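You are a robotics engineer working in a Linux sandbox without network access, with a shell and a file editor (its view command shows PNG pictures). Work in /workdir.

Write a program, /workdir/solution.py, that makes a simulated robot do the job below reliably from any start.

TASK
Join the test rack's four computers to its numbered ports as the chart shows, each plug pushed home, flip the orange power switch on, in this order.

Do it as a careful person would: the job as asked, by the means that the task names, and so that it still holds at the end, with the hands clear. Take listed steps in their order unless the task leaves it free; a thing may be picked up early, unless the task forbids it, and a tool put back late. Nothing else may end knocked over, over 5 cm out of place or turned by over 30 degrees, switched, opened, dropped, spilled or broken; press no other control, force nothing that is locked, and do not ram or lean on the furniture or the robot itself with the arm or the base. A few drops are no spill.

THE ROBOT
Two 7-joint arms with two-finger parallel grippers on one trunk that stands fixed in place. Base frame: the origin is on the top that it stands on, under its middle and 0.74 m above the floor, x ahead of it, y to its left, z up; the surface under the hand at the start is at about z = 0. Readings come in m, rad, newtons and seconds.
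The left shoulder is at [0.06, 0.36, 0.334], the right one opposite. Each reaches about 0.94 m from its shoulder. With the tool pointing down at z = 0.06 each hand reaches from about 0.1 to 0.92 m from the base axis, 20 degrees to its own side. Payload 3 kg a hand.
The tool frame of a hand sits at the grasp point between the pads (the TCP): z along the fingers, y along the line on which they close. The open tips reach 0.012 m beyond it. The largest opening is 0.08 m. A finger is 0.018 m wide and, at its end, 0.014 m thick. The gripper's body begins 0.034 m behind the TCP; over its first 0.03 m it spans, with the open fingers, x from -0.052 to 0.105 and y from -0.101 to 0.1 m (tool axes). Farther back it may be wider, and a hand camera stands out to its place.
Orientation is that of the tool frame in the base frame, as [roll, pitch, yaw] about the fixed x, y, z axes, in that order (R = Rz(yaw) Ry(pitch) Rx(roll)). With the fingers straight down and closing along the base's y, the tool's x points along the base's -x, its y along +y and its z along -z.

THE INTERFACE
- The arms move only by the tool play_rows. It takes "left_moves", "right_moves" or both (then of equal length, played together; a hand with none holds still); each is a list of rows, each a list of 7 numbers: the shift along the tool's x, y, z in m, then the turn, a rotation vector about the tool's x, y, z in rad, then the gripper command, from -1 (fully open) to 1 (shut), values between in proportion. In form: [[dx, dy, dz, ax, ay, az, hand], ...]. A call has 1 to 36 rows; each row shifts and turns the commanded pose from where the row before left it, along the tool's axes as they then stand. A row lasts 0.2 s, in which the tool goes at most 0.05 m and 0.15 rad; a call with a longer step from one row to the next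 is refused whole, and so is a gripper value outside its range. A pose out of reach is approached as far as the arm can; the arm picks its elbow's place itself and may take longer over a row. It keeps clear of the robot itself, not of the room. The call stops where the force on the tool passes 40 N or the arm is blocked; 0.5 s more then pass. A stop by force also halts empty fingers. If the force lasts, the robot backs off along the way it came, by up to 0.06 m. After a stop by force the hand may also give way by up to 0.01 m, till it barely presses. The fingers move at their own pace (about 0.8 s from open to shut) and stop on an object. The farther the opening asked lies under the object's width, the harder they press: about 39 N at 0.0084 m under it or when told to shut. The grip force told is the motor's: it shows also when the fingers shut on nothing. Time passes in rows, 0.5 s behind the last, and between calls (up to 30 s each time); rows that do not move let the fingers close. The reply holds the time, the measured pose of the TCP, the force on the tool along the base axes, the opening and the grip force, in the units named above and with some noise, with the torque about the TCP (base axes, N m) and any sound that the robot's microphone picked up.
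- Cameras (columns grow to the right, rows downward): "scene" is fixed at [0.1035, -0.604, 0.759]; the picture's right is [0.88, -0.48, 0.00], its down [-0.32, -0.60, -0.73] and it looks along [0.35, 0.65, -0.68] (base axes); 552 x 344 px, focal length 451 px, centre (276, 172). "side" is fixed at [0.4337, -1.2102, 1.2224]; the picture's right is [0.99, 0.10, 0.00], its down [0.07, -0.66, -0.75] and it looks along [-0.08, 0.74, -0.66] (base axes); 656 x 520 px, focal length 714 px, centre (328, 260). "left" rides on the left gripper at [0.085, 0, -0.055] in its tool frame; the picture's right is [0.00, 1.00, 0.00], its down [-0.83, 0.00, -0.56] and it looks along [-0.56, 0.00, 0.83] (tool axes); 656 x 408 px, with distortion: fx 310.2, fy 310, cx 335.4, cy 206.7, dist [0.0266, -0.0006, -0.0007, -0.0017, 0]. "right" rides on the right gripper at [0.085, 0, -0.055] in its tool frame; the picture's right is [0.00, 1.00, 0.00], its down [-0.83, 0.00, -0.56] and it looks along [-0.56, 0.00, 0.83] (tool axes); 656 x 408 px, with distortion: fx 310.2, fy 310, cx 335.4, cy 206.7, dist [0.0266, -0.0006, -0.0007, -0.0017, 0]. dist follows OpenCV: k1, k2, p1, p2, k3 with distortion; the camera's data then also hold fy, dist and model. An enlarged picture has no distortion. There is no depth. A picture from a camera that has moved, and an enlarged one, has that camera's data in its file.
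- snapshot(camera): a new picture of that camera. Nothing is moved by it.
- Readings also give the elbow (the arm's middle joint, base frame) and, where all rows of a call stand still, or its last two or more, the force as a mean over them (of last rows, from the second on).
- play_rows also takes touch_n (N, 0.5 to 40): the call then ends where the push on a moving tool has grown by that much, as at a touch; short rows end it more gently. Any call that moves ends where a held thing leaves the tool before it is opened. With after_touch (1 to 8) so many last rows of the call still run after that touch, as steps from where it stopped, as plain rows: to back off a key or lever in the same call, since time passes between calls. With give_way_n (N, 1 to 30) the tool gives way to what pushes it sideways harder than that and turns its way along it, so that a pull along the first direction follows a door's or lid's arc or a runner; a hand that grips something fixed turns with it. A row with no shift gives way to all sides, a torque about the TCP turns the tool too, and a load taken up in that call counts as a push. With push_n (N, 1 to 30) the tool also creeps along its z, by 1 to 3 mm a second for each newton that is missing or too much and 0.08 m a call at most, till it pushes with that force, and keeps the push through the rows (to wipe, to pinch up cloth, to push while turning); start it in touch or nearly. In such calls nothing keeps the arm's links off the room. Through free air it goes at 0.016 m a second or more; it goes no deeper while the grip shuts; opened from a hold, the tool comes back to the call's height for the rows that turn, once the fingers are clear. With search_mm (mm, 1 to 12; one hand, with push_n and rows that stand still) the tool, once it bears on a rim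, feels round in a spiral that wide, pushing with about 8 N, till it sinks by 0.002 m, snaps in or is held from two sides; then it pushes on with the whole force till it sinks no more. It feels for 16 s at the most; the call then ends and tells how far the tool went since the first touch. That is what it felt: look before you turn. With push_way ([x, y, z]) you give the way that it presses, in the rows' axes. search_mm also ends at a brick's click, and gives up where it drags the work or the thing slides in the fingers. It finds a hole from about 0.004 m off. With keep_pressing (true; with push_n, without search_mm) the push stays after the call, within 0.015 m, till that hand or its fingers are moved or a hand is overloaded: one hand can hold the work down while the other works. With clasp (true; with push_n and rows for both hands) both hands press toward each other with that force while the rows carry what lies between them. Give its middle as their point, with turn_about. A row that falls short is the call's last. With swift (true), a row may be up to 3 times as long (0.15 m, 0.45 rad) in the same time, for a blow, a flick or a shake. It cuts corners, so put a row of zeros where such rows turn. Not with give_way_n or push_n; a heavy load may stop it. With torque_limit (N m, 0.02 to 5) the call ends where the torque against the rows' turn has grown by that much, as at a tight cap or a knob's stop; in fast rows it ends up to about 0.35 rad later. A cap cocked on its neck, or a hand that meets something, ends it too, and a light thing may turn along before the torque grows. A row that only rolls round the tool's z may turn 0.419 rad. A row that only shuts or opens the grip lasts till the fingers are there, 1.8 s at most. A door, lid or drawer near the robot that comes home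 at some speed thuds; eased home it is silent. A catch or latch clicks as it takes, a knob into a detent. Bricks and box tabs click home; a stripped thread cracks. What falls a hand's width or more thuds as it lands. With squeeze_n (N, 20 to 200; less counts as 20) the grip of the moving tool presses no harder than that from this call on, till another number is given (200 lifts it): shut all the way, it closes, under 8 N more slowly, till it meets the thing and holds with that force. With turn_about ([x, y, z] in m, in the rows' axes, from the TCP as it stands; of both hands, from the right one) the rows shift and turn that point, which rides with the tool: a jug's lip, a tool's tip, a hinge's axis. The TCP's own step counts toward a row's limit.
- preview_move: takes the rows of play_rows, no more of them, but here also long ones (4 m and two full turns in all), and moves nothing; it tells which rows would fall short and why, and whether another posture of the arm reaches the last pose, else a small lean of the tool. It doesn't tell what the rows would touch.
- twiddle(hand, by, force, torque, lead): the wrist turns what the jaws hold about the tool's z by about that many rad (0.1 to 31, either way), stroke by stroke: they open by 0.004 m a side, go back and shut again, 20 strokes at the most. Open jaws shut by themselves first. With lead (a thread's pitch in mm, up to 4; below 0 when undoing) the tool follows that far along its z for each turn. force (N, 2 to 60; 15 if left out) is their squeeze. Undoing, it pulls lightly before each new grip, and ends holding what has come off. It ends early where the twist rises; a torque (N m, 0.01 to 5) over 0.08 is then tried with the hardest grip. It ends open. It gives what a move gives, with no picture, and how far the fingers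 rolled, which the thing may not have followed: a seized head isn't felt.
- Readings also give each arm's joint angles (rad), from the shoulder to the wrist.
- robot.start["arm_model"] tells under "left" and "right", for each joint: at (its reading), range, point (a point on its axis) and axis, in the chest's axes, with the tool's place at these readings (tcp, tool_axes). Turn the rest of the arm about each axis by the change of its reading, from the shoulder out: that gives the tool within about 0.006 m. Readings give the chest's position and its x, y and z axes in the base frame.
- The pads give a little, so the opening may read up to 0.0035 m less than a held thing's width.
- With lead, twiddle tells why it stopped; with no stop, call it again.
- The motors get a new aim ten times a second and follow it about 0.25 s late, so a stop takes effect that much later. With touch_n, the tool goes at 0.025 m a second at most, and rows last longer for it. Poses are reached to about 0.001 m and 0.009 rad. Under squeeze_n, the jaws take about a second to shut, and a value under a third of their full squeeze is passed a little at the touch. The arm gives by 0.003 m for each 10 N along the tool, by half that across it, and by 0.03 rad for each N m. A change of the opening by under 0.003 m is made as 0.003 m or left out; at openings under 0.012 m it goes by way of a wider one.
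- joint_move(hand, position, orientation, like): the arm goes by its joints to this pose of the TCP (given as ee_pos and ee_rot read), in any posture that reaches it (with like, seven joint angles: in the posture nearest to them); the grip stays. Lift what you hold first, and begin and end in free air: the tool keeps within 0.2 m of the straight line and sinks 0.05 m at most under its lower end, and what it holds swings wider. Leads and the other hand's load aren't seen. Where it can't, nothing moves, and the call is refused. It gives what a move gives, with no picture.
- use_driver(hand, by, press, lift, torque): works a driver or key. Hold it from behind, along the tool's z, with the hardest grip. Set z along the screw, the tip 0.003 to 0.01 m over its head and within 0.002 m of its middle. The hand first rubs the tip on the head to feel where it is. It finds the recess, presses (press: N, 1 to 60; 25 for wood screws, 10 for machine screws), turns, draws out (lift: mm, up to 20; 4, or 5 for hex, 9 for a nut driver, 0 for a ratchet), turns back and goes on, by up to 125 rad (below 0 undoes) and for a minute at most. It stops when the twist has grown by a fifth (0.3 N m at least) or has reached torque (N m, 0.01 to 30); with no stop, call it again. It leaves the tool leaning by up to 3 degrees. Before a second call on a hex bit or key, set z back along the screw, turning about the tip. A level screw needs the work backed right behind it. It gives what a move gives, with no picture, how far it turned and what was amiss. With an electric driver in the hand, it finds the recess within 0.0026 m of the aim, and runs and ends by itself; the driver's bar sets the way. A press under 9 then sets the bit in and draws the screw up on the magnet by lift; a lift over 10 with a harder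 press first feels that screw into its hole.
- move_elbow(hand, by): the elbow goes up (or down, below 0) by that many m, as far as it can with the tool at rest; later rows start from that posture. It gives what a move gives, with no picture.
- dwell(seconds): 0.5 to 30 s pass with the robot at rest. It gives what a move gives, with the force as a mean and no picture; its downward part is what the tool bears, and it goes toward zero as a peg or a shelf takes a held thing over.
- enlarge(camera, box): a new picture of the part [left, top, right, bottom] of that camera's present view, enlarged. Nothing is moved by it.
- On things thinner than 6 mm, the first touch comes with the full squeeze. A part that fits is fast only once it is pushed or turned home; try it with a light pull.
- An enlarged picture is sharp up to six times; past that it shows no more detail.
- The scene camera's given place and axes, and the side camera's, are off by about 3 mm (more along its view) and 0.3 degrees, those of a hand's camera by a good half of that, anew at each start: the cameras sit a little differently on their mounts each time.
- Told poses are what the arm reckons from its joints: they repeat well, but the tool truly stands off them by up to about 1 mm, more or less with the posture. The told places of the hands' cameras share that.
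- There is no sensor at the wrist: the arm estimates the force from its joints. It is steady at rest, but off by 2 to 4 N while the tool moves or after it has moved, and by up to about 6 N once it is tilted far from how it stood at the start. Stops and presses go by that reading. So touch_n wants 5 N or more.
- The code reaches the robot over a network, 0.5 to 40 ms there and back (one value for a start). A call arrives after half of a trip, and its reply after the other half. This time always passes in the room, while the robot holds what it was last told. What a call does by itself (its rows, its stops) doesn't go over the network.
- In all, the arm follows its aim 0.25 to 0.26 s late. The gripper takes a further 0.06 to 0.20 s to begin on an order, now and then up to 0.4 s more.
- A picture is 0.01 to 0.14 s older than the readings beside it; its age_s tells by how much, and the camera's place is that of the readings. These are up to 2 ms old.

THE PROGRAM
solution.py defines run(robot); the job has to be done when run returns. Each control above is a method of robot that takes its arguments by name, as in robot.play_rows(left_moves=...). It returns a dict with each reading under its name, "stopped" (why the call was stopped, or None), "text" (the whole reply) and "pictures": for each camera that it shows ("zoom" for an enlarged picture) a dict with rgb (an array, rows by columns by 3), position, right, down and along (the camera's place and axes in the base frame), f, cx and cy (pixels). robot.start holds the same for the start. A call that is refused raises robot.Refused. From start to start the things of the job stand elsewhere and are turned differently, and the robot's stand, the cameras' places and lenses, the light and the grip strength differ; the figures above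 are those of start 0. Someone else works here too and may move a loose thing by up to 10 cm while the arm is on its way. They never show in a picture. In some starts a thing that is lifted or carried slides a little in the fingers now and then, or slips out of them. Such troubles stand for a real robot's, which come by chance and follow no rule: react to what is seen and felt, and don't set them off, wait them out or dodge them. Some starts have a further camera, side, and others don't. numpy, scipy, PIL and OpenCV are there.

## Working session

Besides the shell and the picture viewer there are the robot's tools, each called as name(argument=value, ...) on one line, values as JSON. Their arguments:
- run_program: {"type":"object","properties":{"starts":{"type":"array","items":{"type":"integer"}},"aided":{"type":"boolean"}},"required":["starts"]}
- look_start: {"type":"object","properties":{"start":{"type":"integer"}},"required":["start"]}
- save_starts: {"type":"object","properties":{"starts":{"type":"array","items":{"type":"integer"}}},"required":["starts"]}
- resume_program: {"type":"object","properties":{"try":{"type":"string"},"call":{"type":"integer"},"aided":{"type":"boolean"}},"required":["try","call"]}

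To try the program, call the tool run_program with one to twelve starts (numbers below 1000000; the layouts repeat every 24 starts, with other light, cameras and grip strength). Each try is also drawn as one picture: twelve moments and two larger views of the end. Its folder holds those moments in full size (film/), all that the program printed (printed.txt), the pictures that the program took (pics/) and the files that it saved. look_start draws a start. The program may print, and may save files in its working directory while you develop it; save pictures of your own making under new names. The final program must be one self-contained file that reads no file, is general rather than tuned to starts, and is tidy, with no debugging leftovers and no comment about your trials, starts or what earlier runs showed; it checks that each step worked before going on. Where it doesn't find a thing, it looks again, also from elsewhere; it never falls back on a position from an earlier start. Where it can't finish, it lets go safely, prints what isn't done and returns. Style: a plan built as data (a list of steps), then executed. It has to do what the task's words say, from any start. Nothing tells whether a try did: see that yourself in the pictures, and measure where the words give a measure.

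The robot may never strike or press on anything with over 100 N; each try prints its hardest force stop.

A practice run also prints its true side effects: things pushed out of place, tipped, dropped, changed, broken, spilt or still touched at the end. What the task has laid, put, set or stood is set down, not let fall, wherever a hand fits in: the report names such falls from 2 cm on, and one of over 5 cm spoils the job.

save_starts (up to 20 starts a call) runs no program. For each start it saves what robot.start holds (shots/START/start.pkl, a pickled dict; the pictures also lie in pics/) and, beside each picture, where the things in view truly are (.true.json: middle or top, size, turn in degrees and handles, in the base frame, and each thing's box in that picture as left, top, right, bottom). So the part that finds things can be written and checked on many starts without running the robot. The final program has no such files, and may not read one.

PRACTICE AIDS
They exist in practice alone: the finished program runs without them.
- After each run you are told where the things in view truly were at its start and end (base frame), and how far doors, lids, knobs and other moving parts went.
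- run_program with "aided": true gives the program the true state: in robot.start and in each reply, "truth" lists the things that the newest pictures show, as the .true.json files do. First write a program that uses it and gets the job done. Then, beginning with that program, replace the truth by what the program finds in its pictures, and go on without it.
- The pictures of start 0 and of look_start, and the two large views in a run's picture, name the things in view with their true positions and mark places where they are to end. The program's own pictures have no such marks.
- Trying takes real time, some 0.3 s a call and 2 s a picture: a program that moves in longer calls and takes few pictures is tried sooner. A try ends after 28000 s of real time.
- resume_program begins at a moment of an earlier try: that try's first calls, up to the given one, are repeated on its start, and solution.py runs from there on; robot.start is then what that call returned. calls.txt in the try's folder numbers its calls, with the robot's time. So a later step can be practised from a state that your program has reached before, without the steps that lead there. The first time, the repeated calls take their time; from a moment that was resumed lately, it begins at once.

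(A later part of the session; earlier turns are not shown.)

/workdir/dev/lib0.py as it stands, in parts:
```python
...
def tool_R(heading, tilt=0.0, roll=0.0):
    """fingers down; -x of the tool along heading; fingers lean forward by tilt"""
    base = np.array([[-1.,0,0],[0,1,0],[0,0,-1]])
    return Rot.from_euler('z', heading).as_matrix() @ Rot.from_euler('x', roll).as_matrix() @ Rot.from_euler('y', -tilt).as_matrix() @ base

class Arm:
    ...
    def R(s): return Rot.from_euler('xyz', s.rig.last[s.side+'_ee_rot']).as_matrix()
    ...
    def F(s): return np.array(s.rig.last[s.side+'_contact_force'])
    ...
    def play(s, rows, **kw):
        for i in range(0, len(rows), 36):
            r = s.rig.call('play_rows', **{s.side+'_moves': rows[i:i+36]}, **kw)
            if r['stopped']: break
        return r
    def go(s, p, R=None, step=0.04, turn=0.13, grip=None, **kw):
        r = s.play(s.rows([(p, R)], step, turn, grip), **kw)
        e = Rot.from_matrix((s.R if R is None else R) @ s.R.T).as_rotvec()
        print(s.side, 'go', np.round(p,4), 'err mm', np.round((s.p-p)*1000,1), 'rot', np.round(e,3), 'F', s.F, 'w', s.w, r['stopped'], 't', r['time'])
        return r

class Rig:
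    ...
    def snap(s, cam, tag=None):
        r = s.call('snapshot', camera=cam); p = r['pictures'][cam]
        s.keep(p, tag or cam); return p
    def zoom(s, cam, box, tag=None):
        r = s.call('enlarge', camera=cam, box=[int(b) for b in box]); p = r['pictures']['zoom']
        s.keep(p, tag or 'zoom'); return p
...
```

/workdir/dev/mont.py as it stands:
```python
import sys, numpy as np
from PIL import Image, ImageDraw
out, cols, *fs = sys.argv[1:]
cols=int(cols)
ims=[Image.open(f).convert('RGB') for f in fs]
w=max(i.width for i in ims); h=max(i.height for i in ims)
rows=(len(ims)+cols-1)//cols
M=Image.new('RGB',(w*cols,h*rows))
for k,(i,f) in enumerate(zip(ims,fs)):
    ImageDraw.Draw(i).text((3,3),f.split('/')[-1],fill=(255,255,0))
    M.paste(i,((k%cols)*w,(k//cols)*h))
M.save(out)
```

View /workdir/tmp/a.png

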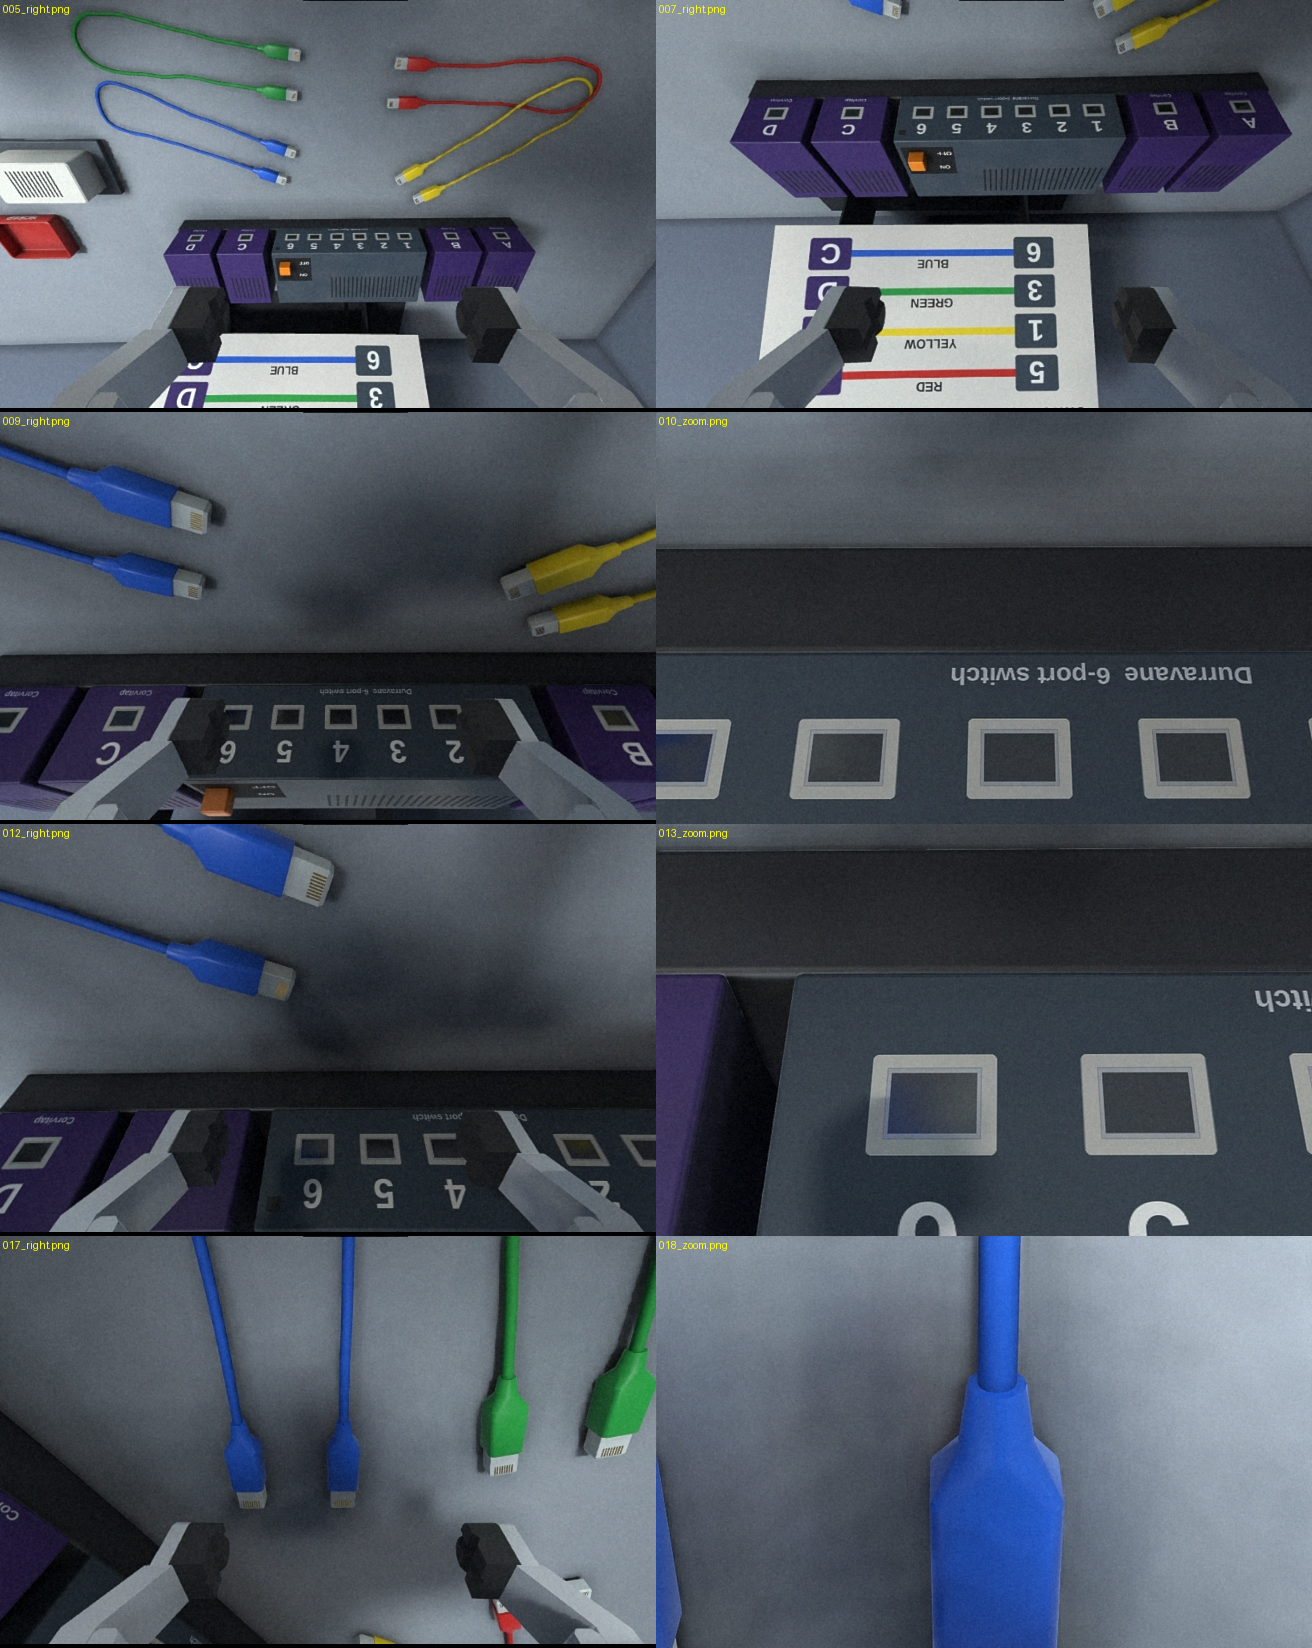

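```bash
cd /workdir/dev; cat > e2.py <<'EOF'
def proj(p, X):
    d = np.array(X)-p['position']; z = d@p['along']
    return np.array([p['cx']+p['f']*(d@p['right'])/z, p['cy']+p['f']*(d@p['down'])/z])
def zat(g, cam, X, w, tag='zoom'):
    p = g.snap(cam); u = proj(p, X); h = w*408/656
    u[0]=np.clip(u[0],w/2,656-w/2); u[1]=np.clip(u[1],h/2,408-h/2)
    return g.zoom(cam,[u[0]-w/2,u[1]-h/2,u[0]+w/2,u[1]+h/2],tag)
def run(robot):
    g = Rig(robot); L, R = g.L, g.Rr
    L.go([0.38,0.45,0.42], tool_R(0))
    R.go([0.40,-0.15,0.40], tool_R(0))
    R.go([0.35,0.0,0.2], tool_R(0,0.8))
    R.go([0.37,0.0,0.11], tool_R(0,0.9)); zat(g,'right',[0.42,0.0,0.045],110); 
    zat(g,'right',[0.42,-0.1,0.045],110)
    R.go([0.37,0.0,0.2], tool_R(0,0.6))
    # plug from the side
    R.go([0.37,-0.04,0.085], tool_R(-0.3,0.6)); zat(g,'right',[0.338,-0.044,0.006],220)
    R.go([0.37,0.0,0.2], tool_R(0,0.0))
    R.go([0.297,-0.027,0.2], tool_R(-1.9,0.0))
    R.go([0.28,-0.06,0.07], tool_R(-1.95,0.5)); zat(g,'right',[0.297,-0.027,0.006],160)
    R.go([0.297,-0.027,0.2], tool_R(-1.9,0.0))
    R.go([0.297,-0.027,0.2], tool_R(0,0.0))
    R.go([0.297,-0.027,0.15], tool_R(np.radians(68),-0.3))
    R.go([0.297+0.022,-0.027+0.055,0.04], tool_R(np.radians(68),-0.3)); zat(g,'right',[0.297,-0.027,0.006],220)
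    R.go([0.297,-0.027,0.2], tool_R(0,0.0))
    R.go([0.47,-0.02,0.15], tool_R(0,0.0)); zat(g,'right',[0.44,-0.021,0.089],220)
    R.go([0.3,-0.02,0.2], tool_R(0,0.0), grip=1); zat(g,'right',R.p,220)
EOF
cat lib0.py e2.py > ../solution.py
```

```text
(no output)
```

run_program(starts=[0])

```text
start 0: the program ran to its end; ended at 28 s after 30 calls; force stops 1, the hardest at 40 N; side effects: none; picture: runs/004_start0/film.png
truly, at the start (base frame, m): red patch lead middle [0.223, 0.264, 0.003]; red plug middle [0.197, 0.14, 0.006], turned 176.0 degrees; red plug middle [0.24, 0.135, 0.006], turned 179.0 degrees; yellow patch lead middle [0.282, 0.273, 0.004]; yellow plug middle [0.336, 0.154, 0.006], turned -146.0 degrees; yellow plug middle [0.37, 0.183, 0.006], turned -150.0 degrees; green patch lead middle [0.185, -0.142, 0.003]; green plug middle [0.184, -0.013, 0.006], turned -9.0 degrees; green plug middle [0.227, -0.021, 0.006], turned -9.0 degrees; blue patch lead middle [0.27, -0.153, 0.003]; blue plug middle [0.297, -0.027, 0.006], turned -22.0 degrees; blue plug middle [0.338, -0.044, 0.006], turned -22.0 degrees; orange power switch middle [0.436, -0.021, 0.089], slid to 0.0 (shut 0.0, open 0.016); patch chart middle [0.644, -0.033, 0.187], turned -91.0 degrees; air station hood middle [0.325, -0.32, 0.032], turned -90.0 degrees; scrap tray middle [0.44, -0.412, 0.011], turned -90.0 degrees
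truly, at the end (base frame, m): red patch lead middle [0.223, 0.264, 0.003]; red plug middle [0.197, 0.14, 0.006], turned 176.0 degrees; red plug middle [0.24, 0.135, 0.006], turned 179.0 degrees; yellow patch lead middle [0.282, 0.273, 0.004]; yellow plug middle [0.336, 0.154, 0.006], turned -146.0 degrees; yellow plug middle [0.37, 0.183, 0.006], turned -150.0 degrees; green patch lead middle [0.185, -0.142, 0.003]; green plug middle [0.184, -0.013, 0.006], turned -9.0 degrees; green plug middle [0.227, -0.021, 0.006], turned -9.0 degrees; blue patch lead middle [0.27, -0.153, 0.003]; blue plug middle [0.297, -0.027, 0.006], turned -22.0 degrees; blue plug middle [0.338, -0.044, 0.006], turned -22.0 degrees; orange power switch middle [0.436, -0.021, 0.089], slid to 0.0 (shut 0.0, open 0.016); air station hood middle [0.325, -0.32, 0.032], turned -90.0 degrees; patch chart middle [0.644, -0.033, 0.187], turned -91.0 degrees; air station base middle [0.325, -0.32, 0.024], turned -90.0 degrees
truly, parts that move: orange power switch slides from 0 (shut) to 16 (open) mm: 0 at the start, 0 to 0 on the way, 0 at the end
left go [0.38 0.45 0.42] err mm [ 0.1 -0.5 -0.6] rot [-0.001 -0.    -0.002] F [ 0.8  0.7 -0.2] w 0.08 None t 2.5
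right go [ 0.4  -0.15  0.4 ] err mm [-0.2 -0.1  0.1] rot [ 0.002  0.003 -0.001] F [ 3.  -1.9 -0.9] w 0.08 None t 3.9
right go [0.35 0.   0.2 ] err mm [-0.5 -0.1  1.3] rot [-0.001  0.001  0.002] F [ 0.2 -3.1  0.6] w 0.08 None t 5.8
right go [0.37 0.   0.11] err mm [-5.2  0.7 19.4] rot [ 0.001 -0.029 -0.002] F [-0.3 -2.8  1.5] w 0.08 None t 6.9
right go [0.37 0.   0.2 ] err mm [ 0.2  0.2 -0.4] rot [ 0.001 -0.001 -0.001] F [ 1.3 -2.1 -0.3] w 0.08 None t 8.2
right go [ 0.37  -0.04   0.085] err mm [-0.1 -0.1  0.2] rot [-0.005  0.001  0.007] F [ 1.6 -2.1  2.1] w 0.08 None t 9.5
right go [0.37 0.   0.2 ] err mm [-0.6  0.1  0.4] rot [-0.     0.002 -0.003] F [ 1.1 -1.7 -0.2] w 0.08 None t 11.3
right go [ 0.297 -0.027  0.2  ] err mm [30.4 10.5 -1.2] rot [-0.002 -0.004 -0.765] F [ 0.6 -0.7  1.7] w 0.08 None t 14.0
right go [ 0.28 -0.06  0.07] err mm [ 48.2  42.2 127. ] rot [-0.517 -0.03  -0.794] F [0.9 0.2 1.2] w 0.08 None t 14.8
right go [ 0.297 -0.027  0.2  ] err mm [31.1  9.2 -3. ] rot [-0.003 -0.016 -0.748] F [ 1.  -1.2  0.7] w 0.08 None t 15.6
right go [ 0.297 -0.027  0.2  ] err mm [ 0.1 -0.1 -0.2] rot [-0.002  0.002 -0.004] F [ 3.7 -1.1 -0.2] w 0.08 None t 17.9
right go [ 0.297 -0.027  0.15 ] err mm [-0.2 -0.1 -0.4] rot [-0.003 -0.005  0.002] F [ 1.6 -0.5  3.1] w 0.08 None t 20.5
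right go [0.319 0.028 0.04 ] err mm [-3.3 -3.6  7.8] rot [0.009 0.003 0.005] F [ 1.2 -1.5  1.5] w 0.08 stopped in row 4 (right hand): the force on the tool passed its limit at 40 N (the readings are from after the stop); the commanded pose is now the measured one t 22.1
right go [ 0.297 -0.027  0.2  ] err mm [ 1.  -0.1 -0.2] rot [ 0.001 -0.     0.002] F [ 1.2 -1.2 -1.2] w 0.08 None t 24.7
right go [ 0.47 -0.02  0.15] err mm [ 0.6  1.3 -0.6] rot [ 0.004 -0.009 -0.002] F [-0.4 -1.9  0.7] w 0.08 None t 26.2
right go [ 0.3  -0.02  0.2 ] err mm [-1.7 -1.  -0.2] rot [-0.006  0.005 -0.006] F [ 2.8 -2.4 -0.3] w 0.0 None t 27.8
```

```bash
cd /workdir/runs/004_start0/pics; ls; python3 /workdir/dev/mont.py /workdir/tmp/a.png 3 $(ls *.png | grep -v ^000)
```

```text
000_left.json
000_left.png
000_right.json
000_right.png
000_scene.json
000_scene.png
000_side.json
000_side.png
006_right.json
006_right.png
007_zoom.json
007_zoom.png
008_right.json
008_right.png
009_zoom.json
009_zoom.png
012_right.json
012_right.png
013_zoom.json
013_zoom.png
018_right.json
018_right.png
019_zoom.json
019_zoom.png
025_right.json
025_right.png
026_zoom.json
026_zoom.png
030_right.json
030_right.png
031_zoom.json
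031_zoom.png
033_right.json
033_right.png
034_zoom.json
034_zoom.png
```

View /workdir/tmp/a.png

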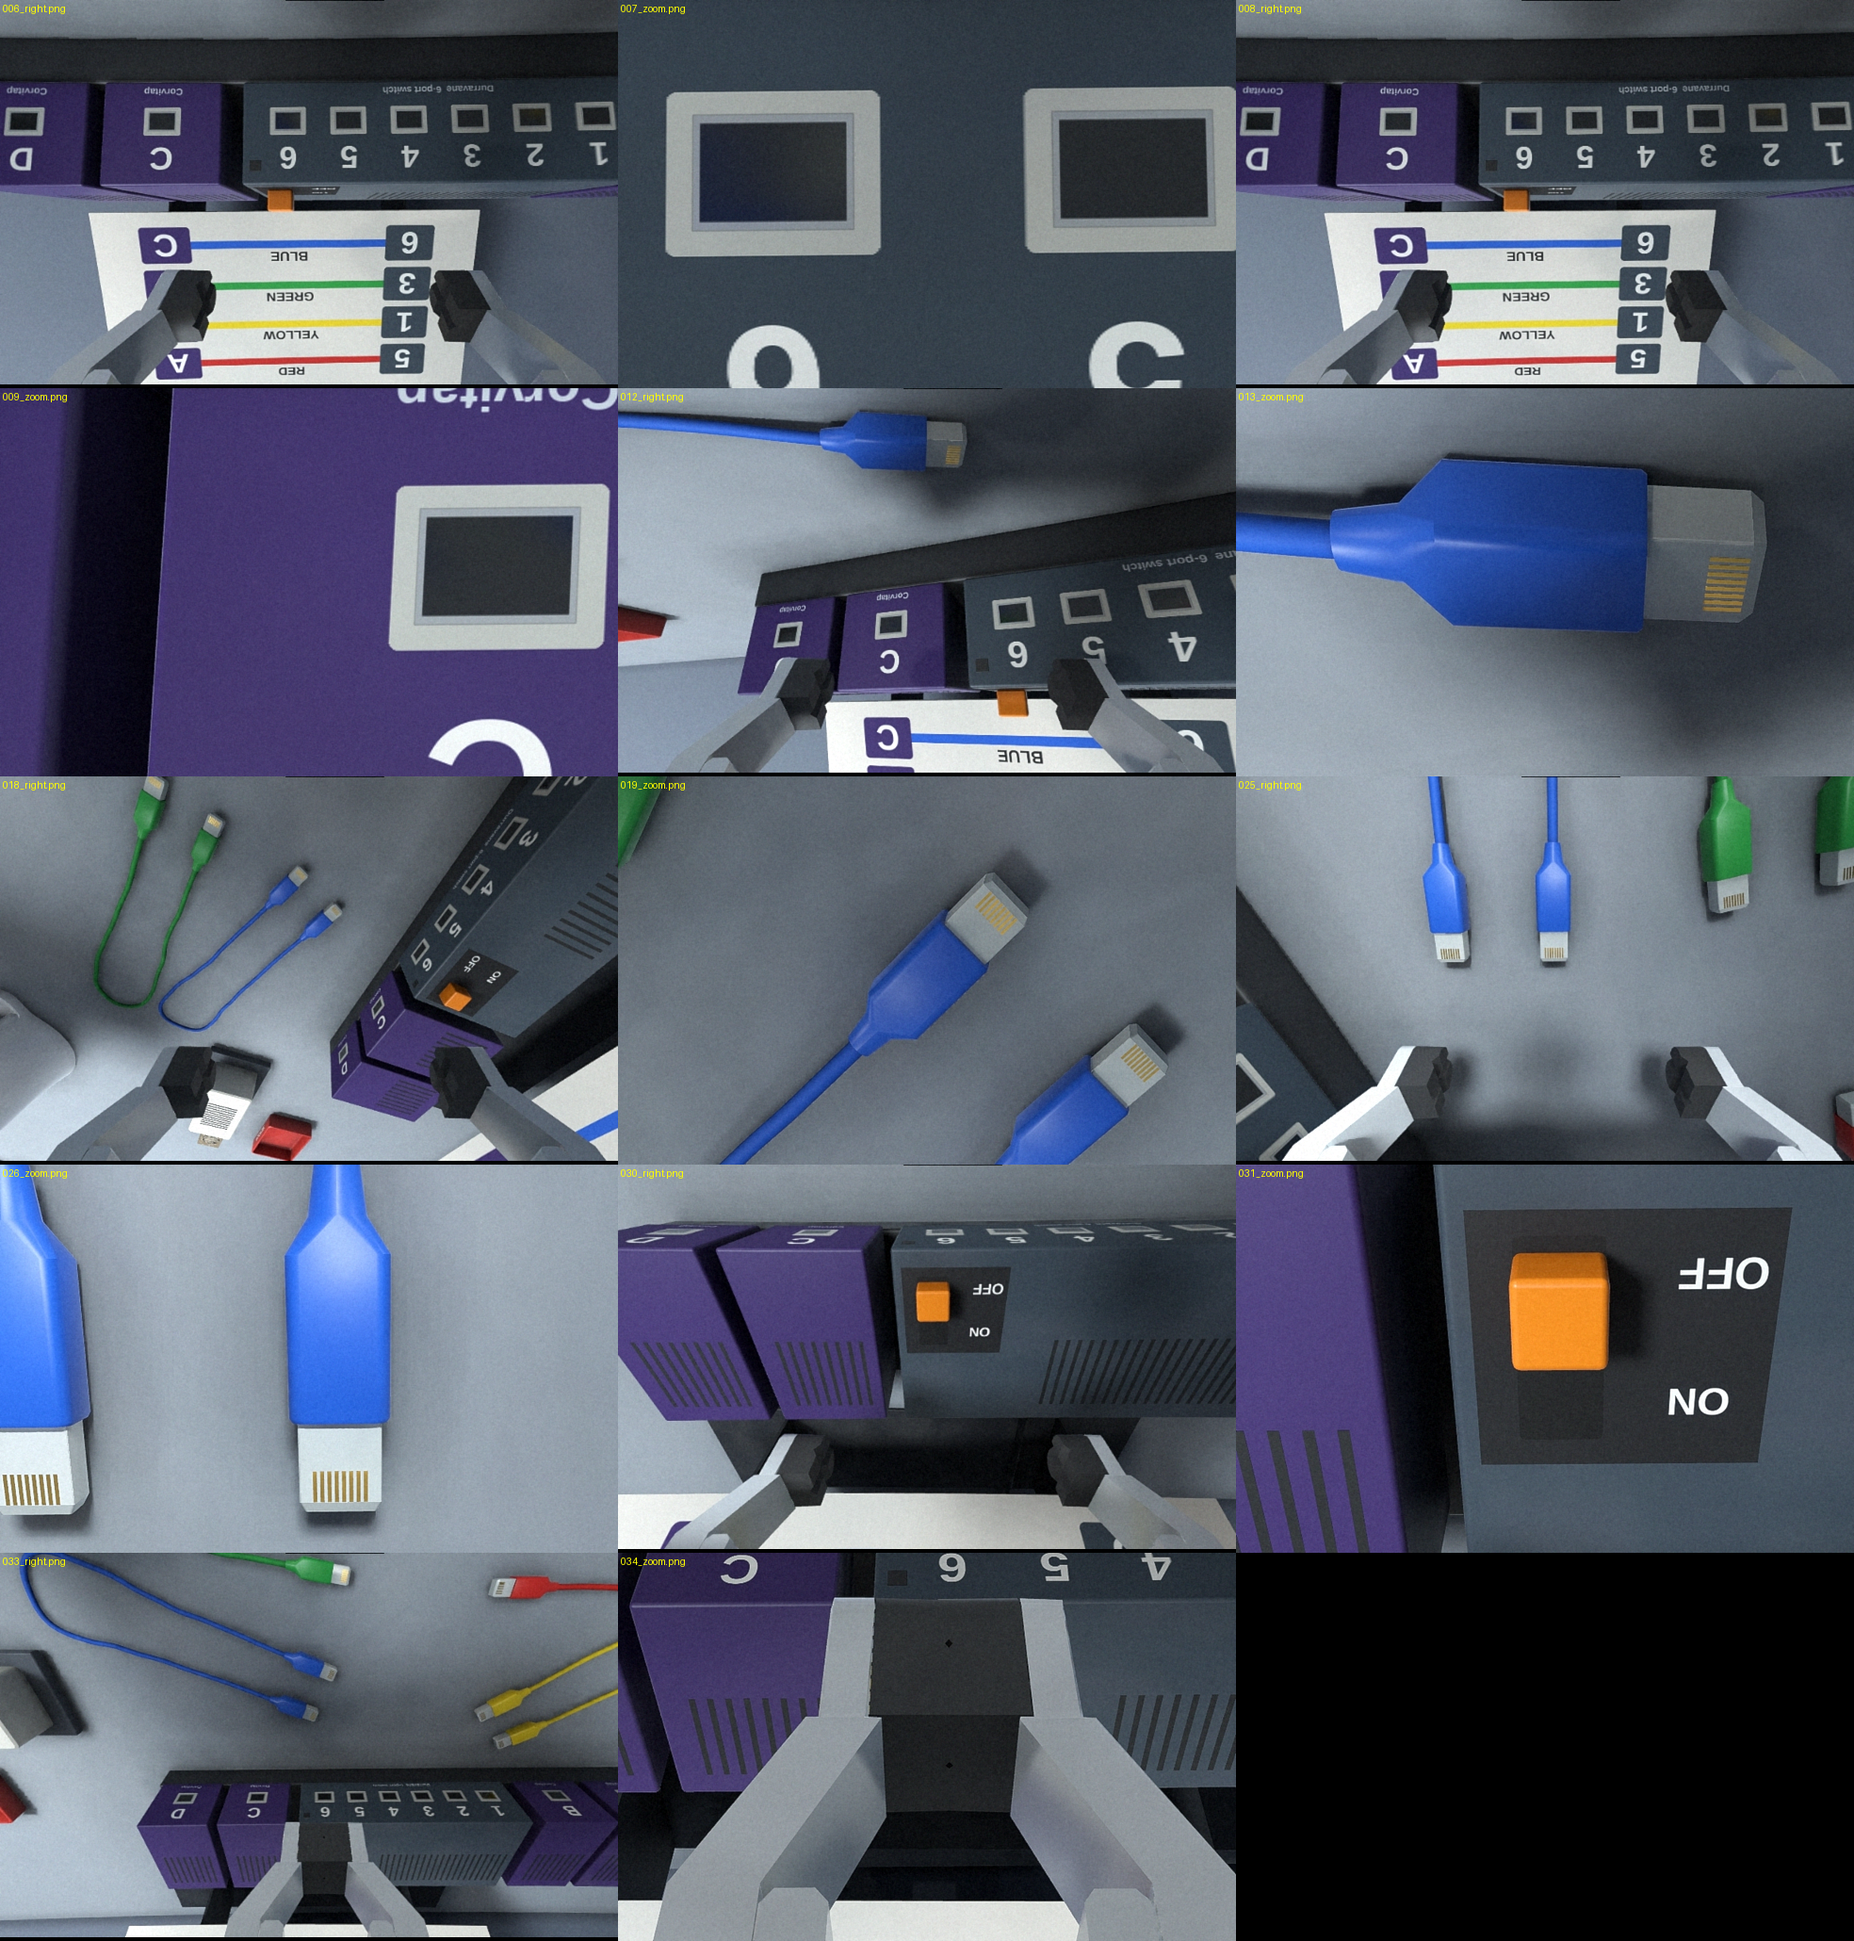

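```bash
cd /workdir/dev; cat > cam.py <<'EOF'
import numpy as np, cv2, pickle, glob
def load(f):
    d=pickle.load(open(f,'rb')); return d['pic'], d['state']
def KD(p):
    K=np.array([[p['f'],0,p['cx']],[0,p.get('fy',p['f']),p['cy']],[0,0,1.]]); D=np.array(p.get('dist',np.zeros(5)),float); return K,D
def axes(p): return np.array([p['right'],p['down'],p['along']])
def proj(p,X,off=0.0):
    X=np.atleast_2d(X); c=(X-p['position'])@axes(p).T; K,D=KD(p)
    x,y=c[:,0]/c[:,2],c[:,1]/c[:,2]; r2=x*x+y*y; k=1+D[0]*r2+D[1]*r2*r2+D[4]*r2**3
    xd=x*k+2*D[2]*x*y+D[3]*(r2+2*x*x); yd=y*k+D[2]*(r2+2*y*y)+2*D[3]*x*y
    return np.stack([K[0,0]*xd+K[0,2]-off,K[1,1]*yd+K[1,2]-off],1)
def rays(p,uv,off=0.0):
    K,D=KD(p); n=cv2.undistortPoints(np.array(uv,float).reshape(-1,1,2)+off,K,D).reshape(-1,2)
    return np.c_[n,np.ones(len(n))]@axes(p)
def ortho(p,o,ex,ey,w,h,res,off=0.5):
    a,b=np.meshgrid((np.arange(w)+.5)*res,(np.arange(h)+.5)*res)
    X=np.array(o)+a.reshape(-1,1)*ex+b.reshape(-1,1)*ey
    uv=proj(p,X,off).astype(np.float32)
    return cv2.remap(p['rgb'],uv[:,0].reshape(h,w),uv[:,1].reshape(h,w),cv2.INTER_LINEAR)
EOF
cat > m1.py <<'EOF'
from cam import *
from scipy.optimize import least_squares
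fs=['../runs/003_start0/k000_right.pkl','../runs/003_start0/k001_right.pkl','../runs/003_start0/k002_zoom.pkl','../runs/003_start0/k003_right.pkl','../runs/003_start0/k004_zoom.pkl']+sorted(glob.glob('../runs/004_start0/k*.pkl'))
for f in fs:
    p,s=load(f); print(f,p['position'],p['f'],p['cx'],p['cy'],p['rgb'].shape)
out=[]
for f in [fs[1],fs[2],fs[4],fs[5],fs[6],fs[9]]:
    p,s=load(f)
    out.append(ortho(p,[0.415,0.28,0.1],np.array([0,-1,0]),np.array([0,0,-1]),1800,330,0.0003))
cv2.imwrite('../tmp/a.png',np.vstack(out)[:,:,::-1])
EOF
python3 m1.py
```

```text
../runs/003_start0/k000_right.pkl [0.1976 0.0505 0.2577] 310.2 335.4 206.7 (408, 656, 3)
../runs/003_start0/k001_right.pkl [0.231  0.0497 0.116 ] 310.2 335.4 206.7 (408, 656, 3)
../runs/003_start0/k002_zoom.pkl [0.2309 0.0496 0.116 ] 1020.7 345.1 22.7 (412, 656, 3)
../runs/003_start0/k003_right.pkl [ 0.2623 -0.0003  0.1027] 310.2 335.4 206.7 (408, 656, 3)
../runs/003_start0/k004_zoom.pkl [ 2.623e-01 -2.000e-04  1.027e-01] 1020.7 345.1 -108.0 (412, 656, 3)
../runs/004_start0/k000_right.pkl [0.2662 0.0005 0.0991] 310.2 335.4 206.7 (408, 656, 3)
../runs/004_start0/k001_zoom.pkl [0.2662 0.0005 0.0991] 1852.5 341.7 650.6 (412, 656, 3)
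../runs/004_start0/k002_right.pkl [0.2662 0.0004 0.0992] 310.2 335.4 206.7 (408, 656, 3)
../runs/004_start0/k003_zoom.pkl [0.2663 0.0004 0.0992] 1858.1 1495.2 649.8 (412, 656, 3)
../runs/004_start0/k004_right.pkl [ 0.2714 -0.0091  0.082 ] 310.2 335.4 206.7 (408, 656, 3)
../runs/004_start0/k005_zoom.pkl [ 0.2714 -0.0091  0.0819] 932.3 458.9 613.3 (412, 656, 3)
../runs/004_start0/k006_right.pkl [0.2913 0.0596 0.2518] 310.2 335.4 206.7 (408, 656, 3)
../runs/004_start0/k007_zoom.pkl [0.2913 0.0596 0.2518] 1277.7 468.1 567.1 (412, 656, 3)
../runs/004_start0/k008_right.pkl [ 0.2894 -0.0349  0.1254] 310.2 335.4 206.7 (408, 656, 3)
../runs/004_start0/k009_zoom.pkl [ 0.2894 -0.0349  0.1254] 928.6 355.2 399.7 (412, 656, 3)
../runs/004_start0/k010_right.pkl [ 0.3844 -0.0185  0.2047] 310.2 335.4 206.7 (408, 656, 3)
../runs/004_start0/k011_zoom.pkl [ 0.3843 -0.0185  0.2046] 928.3 346.2 337.2 (412, 656, 3)
../runs/004_start0/k012_right.pkl [ 0.2114 -0.0221  0.2537] 310.2 335.4 206.7 (408, 656, 3)
../runs/004_start0/k013_zoom.pkl [ 0.2116 -0.0221  0.2537] 928.9 325.5 -188.9 (412, 656, 3)
```

View /workdir/tmp/a.png

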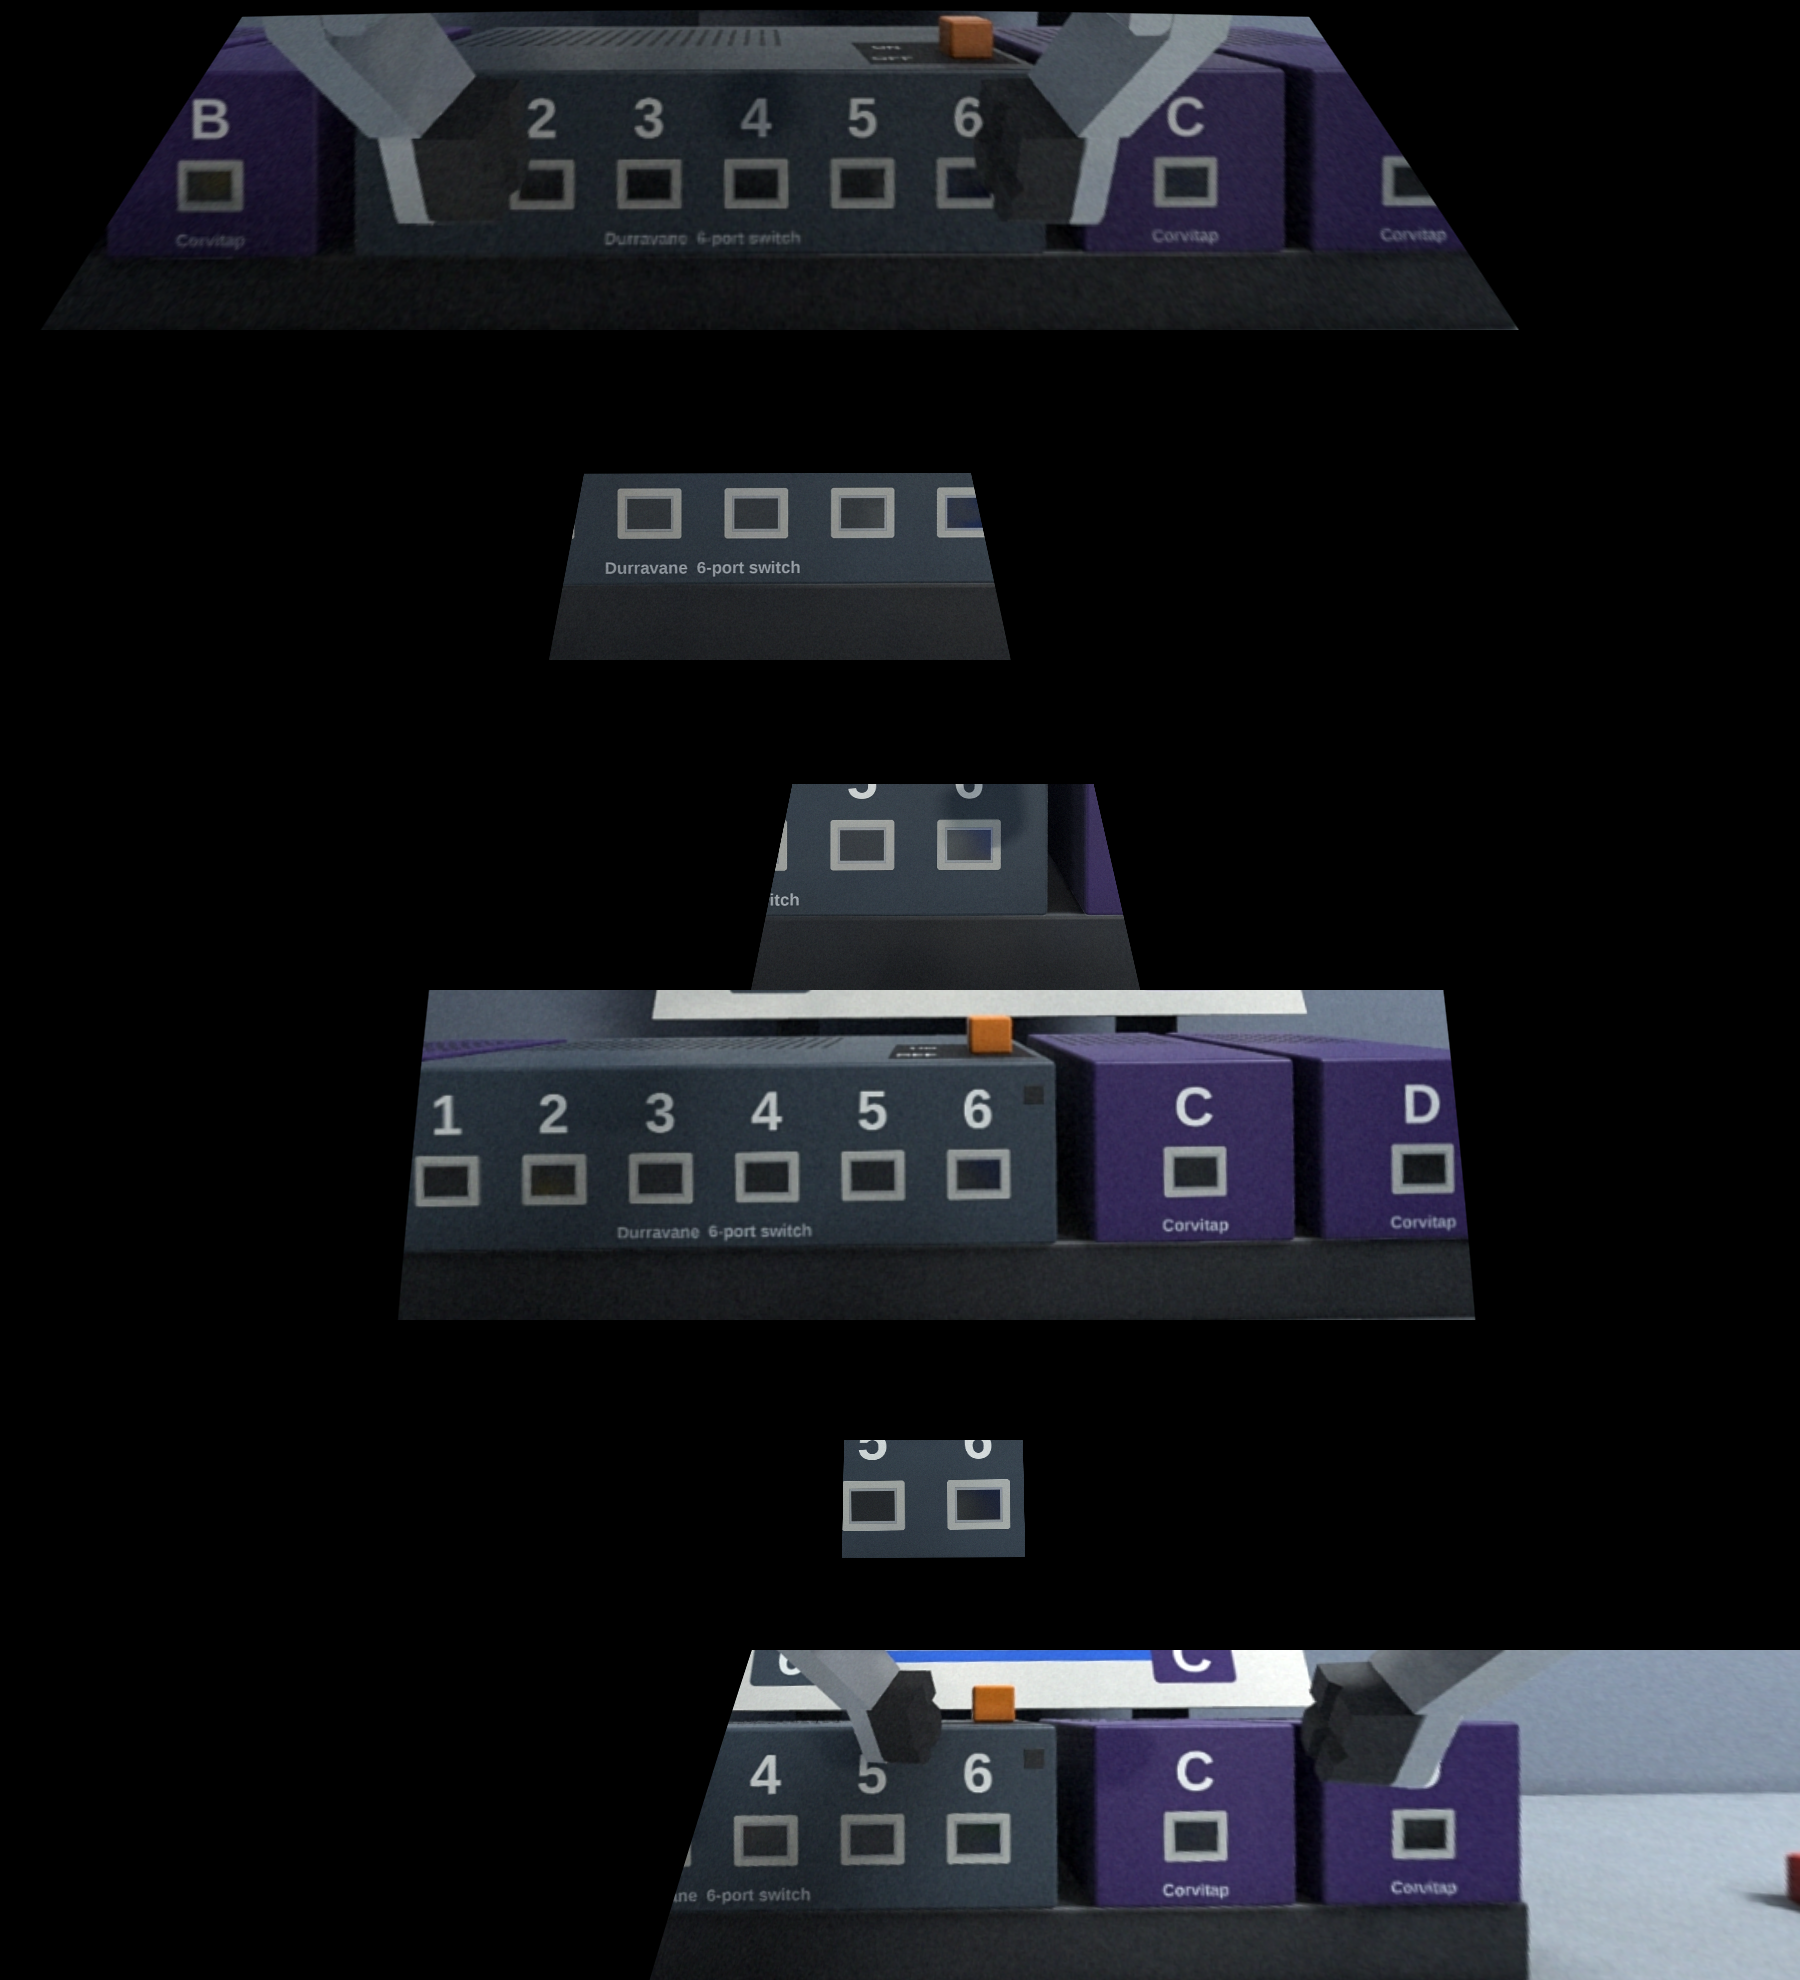

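```bash
cd /workdir/dev; cat > m2.py <<'EOF'
from cam import *
out=[]
h=np.radians(68); ex=np.array([np.cos(h),np.sin(h),0]); ey=np.array([np.sin(h),-np.cos(h),0])
def grid(im):
    im=im.copy()
    for i in range(0,im.shape[1],50): im[:8 if i%100 else 16,i]=(255,0,0)
    for i in range(0,im.shape[0],50): im[i,:8 if i%100 else 16]=(255,0,0)
    return im
for f,c in [('../runs/004_start0/k009_zoom.pkl',[0.297,-0.027,0.012]),('../runs/004_start0/k009_zoom.pkl',[0.297,-0.027,0.010]),('../runs/004_start0/k007_zoom.pkl',[0.297,-0.027,0.011])]:
    p,s=load(f)
    out.append(grid(ortho(p,np.array(c)-0.04*ex-0.015*ey,ex,ey,800,300,0.0001)))
p,s=load('../runs/004_start0/k005_zoom.pkl')
out.append(grid(ortho(p,np.array([0.338,-0.044,0.021])-0.04*ex-0.007*ey,ex,np.array([0,0,-1]),800,300,0.0001)))
cv2.imwrite('../tmp/a.png',np.vstack(out)[:,:,::-1])
EOF
python3 m2.py
cat > e3.py <<'EOF'
def proj(p, X):
    d = np.array(X)-p['position']; z = d@p['along']
    return np.array([p['cx']+p['f']*(d@p['right'])/z, p['cy']+p['f']*(d@p['down'])/z])
def zat(g, cam, X, w, tag='zoom'):
    p = g.snap(cam); u = proj(p, X); h = w*408/656
    u[0]=np.clip(u[0],w/2,656-w/2); u[1]=np.clip(u[1],h/2,408-h/2)
    return g.zoom(cam,[u[0]-w/2,u[1]-h/2,u[0]+w/2,u[1]+h/2],tag)
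def gw(w): return 1-w/0.04
def plugs(g, name):
    g.snap('side')
    T=[t for t in g.last['truth'] if t['name']==name+' plug']
    print(T)
    return sorted(T,key=lambda t:t['centre'][0])
TILT=0.12
def pick(g,A,t):
    h=np.radians(t['yaw']+90); c=np.array(t['centre']); d=np.array([np.cos(h),np.sin(h),0])
    p=c-0.002*d; p[2]=0.0135
    A.go(p+[0,0,0.12],tool_R(h,TILT),grip=gw(0.034))
    A.go(p+[0,0,0.015],tool_R(h,TILT))
    A.go(p,tool_R(h,TILT),step=0.005)
    r=A.play([[0]*6+[1]]); A.grip=1; print('grip',A.w,r[A.side+'_grasp_force'],A.F)
    A.go(p+[0,0,0.1],tool_R(h,TILT),step=0.02)
    zat(g,A.side,A.p,200)
def insert(g,A,y):
    A.go([0.37,y,0.09],tool_R(0,TILT),step=0.025)
    A.go([0.385,y,0.044+0.0075],tool_R(0,TILT),step=0.02)
    zat(g,A.side,A.p,200)
    for i in range(9):
        r=A.go([0.387+0.002*i,y,0.044+0.0075],tool_R(0,TILT),step=0.002)
        print([l for l in r['text'].split('\n') if 'sound' in l or 'heard' in l or 'click' in l])
        if A.F[0]<-22: break
    print(r['text'])
    zat(g,A.side,A.p,200)
    A.go(A.p,None,grip=gw(0.022)); A.play([[0]*6+[A.grip]]*2)
    A.go(A.p+[-0.01,0,0.08])
    zat(g,A.side,[0.41,y,0.044],200)
def run(robot):
    g = Rig(robot); L, R = g.L, g.Rr
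    L.go([0.38,0.45,0.42], tool_R(0))
    R.go([0.40,-0.15,0.40], tool_R(0))
    T=[t for t in robot.start['truth'] if t['name']=='green plug']; T.sort(key=lambda t:t['centre'][0])
    pick(g,R,T[0])
    insert(g,R,0.085)
    R.go([0.22,0.0,0.33], tool_R(0)); g.snap('right')
    print([t for t in g.last['truth'] if 'plug' in t['name']])
EOF
cat lib0.py e3.py > ../solution.py
```

```text
(no output)
```

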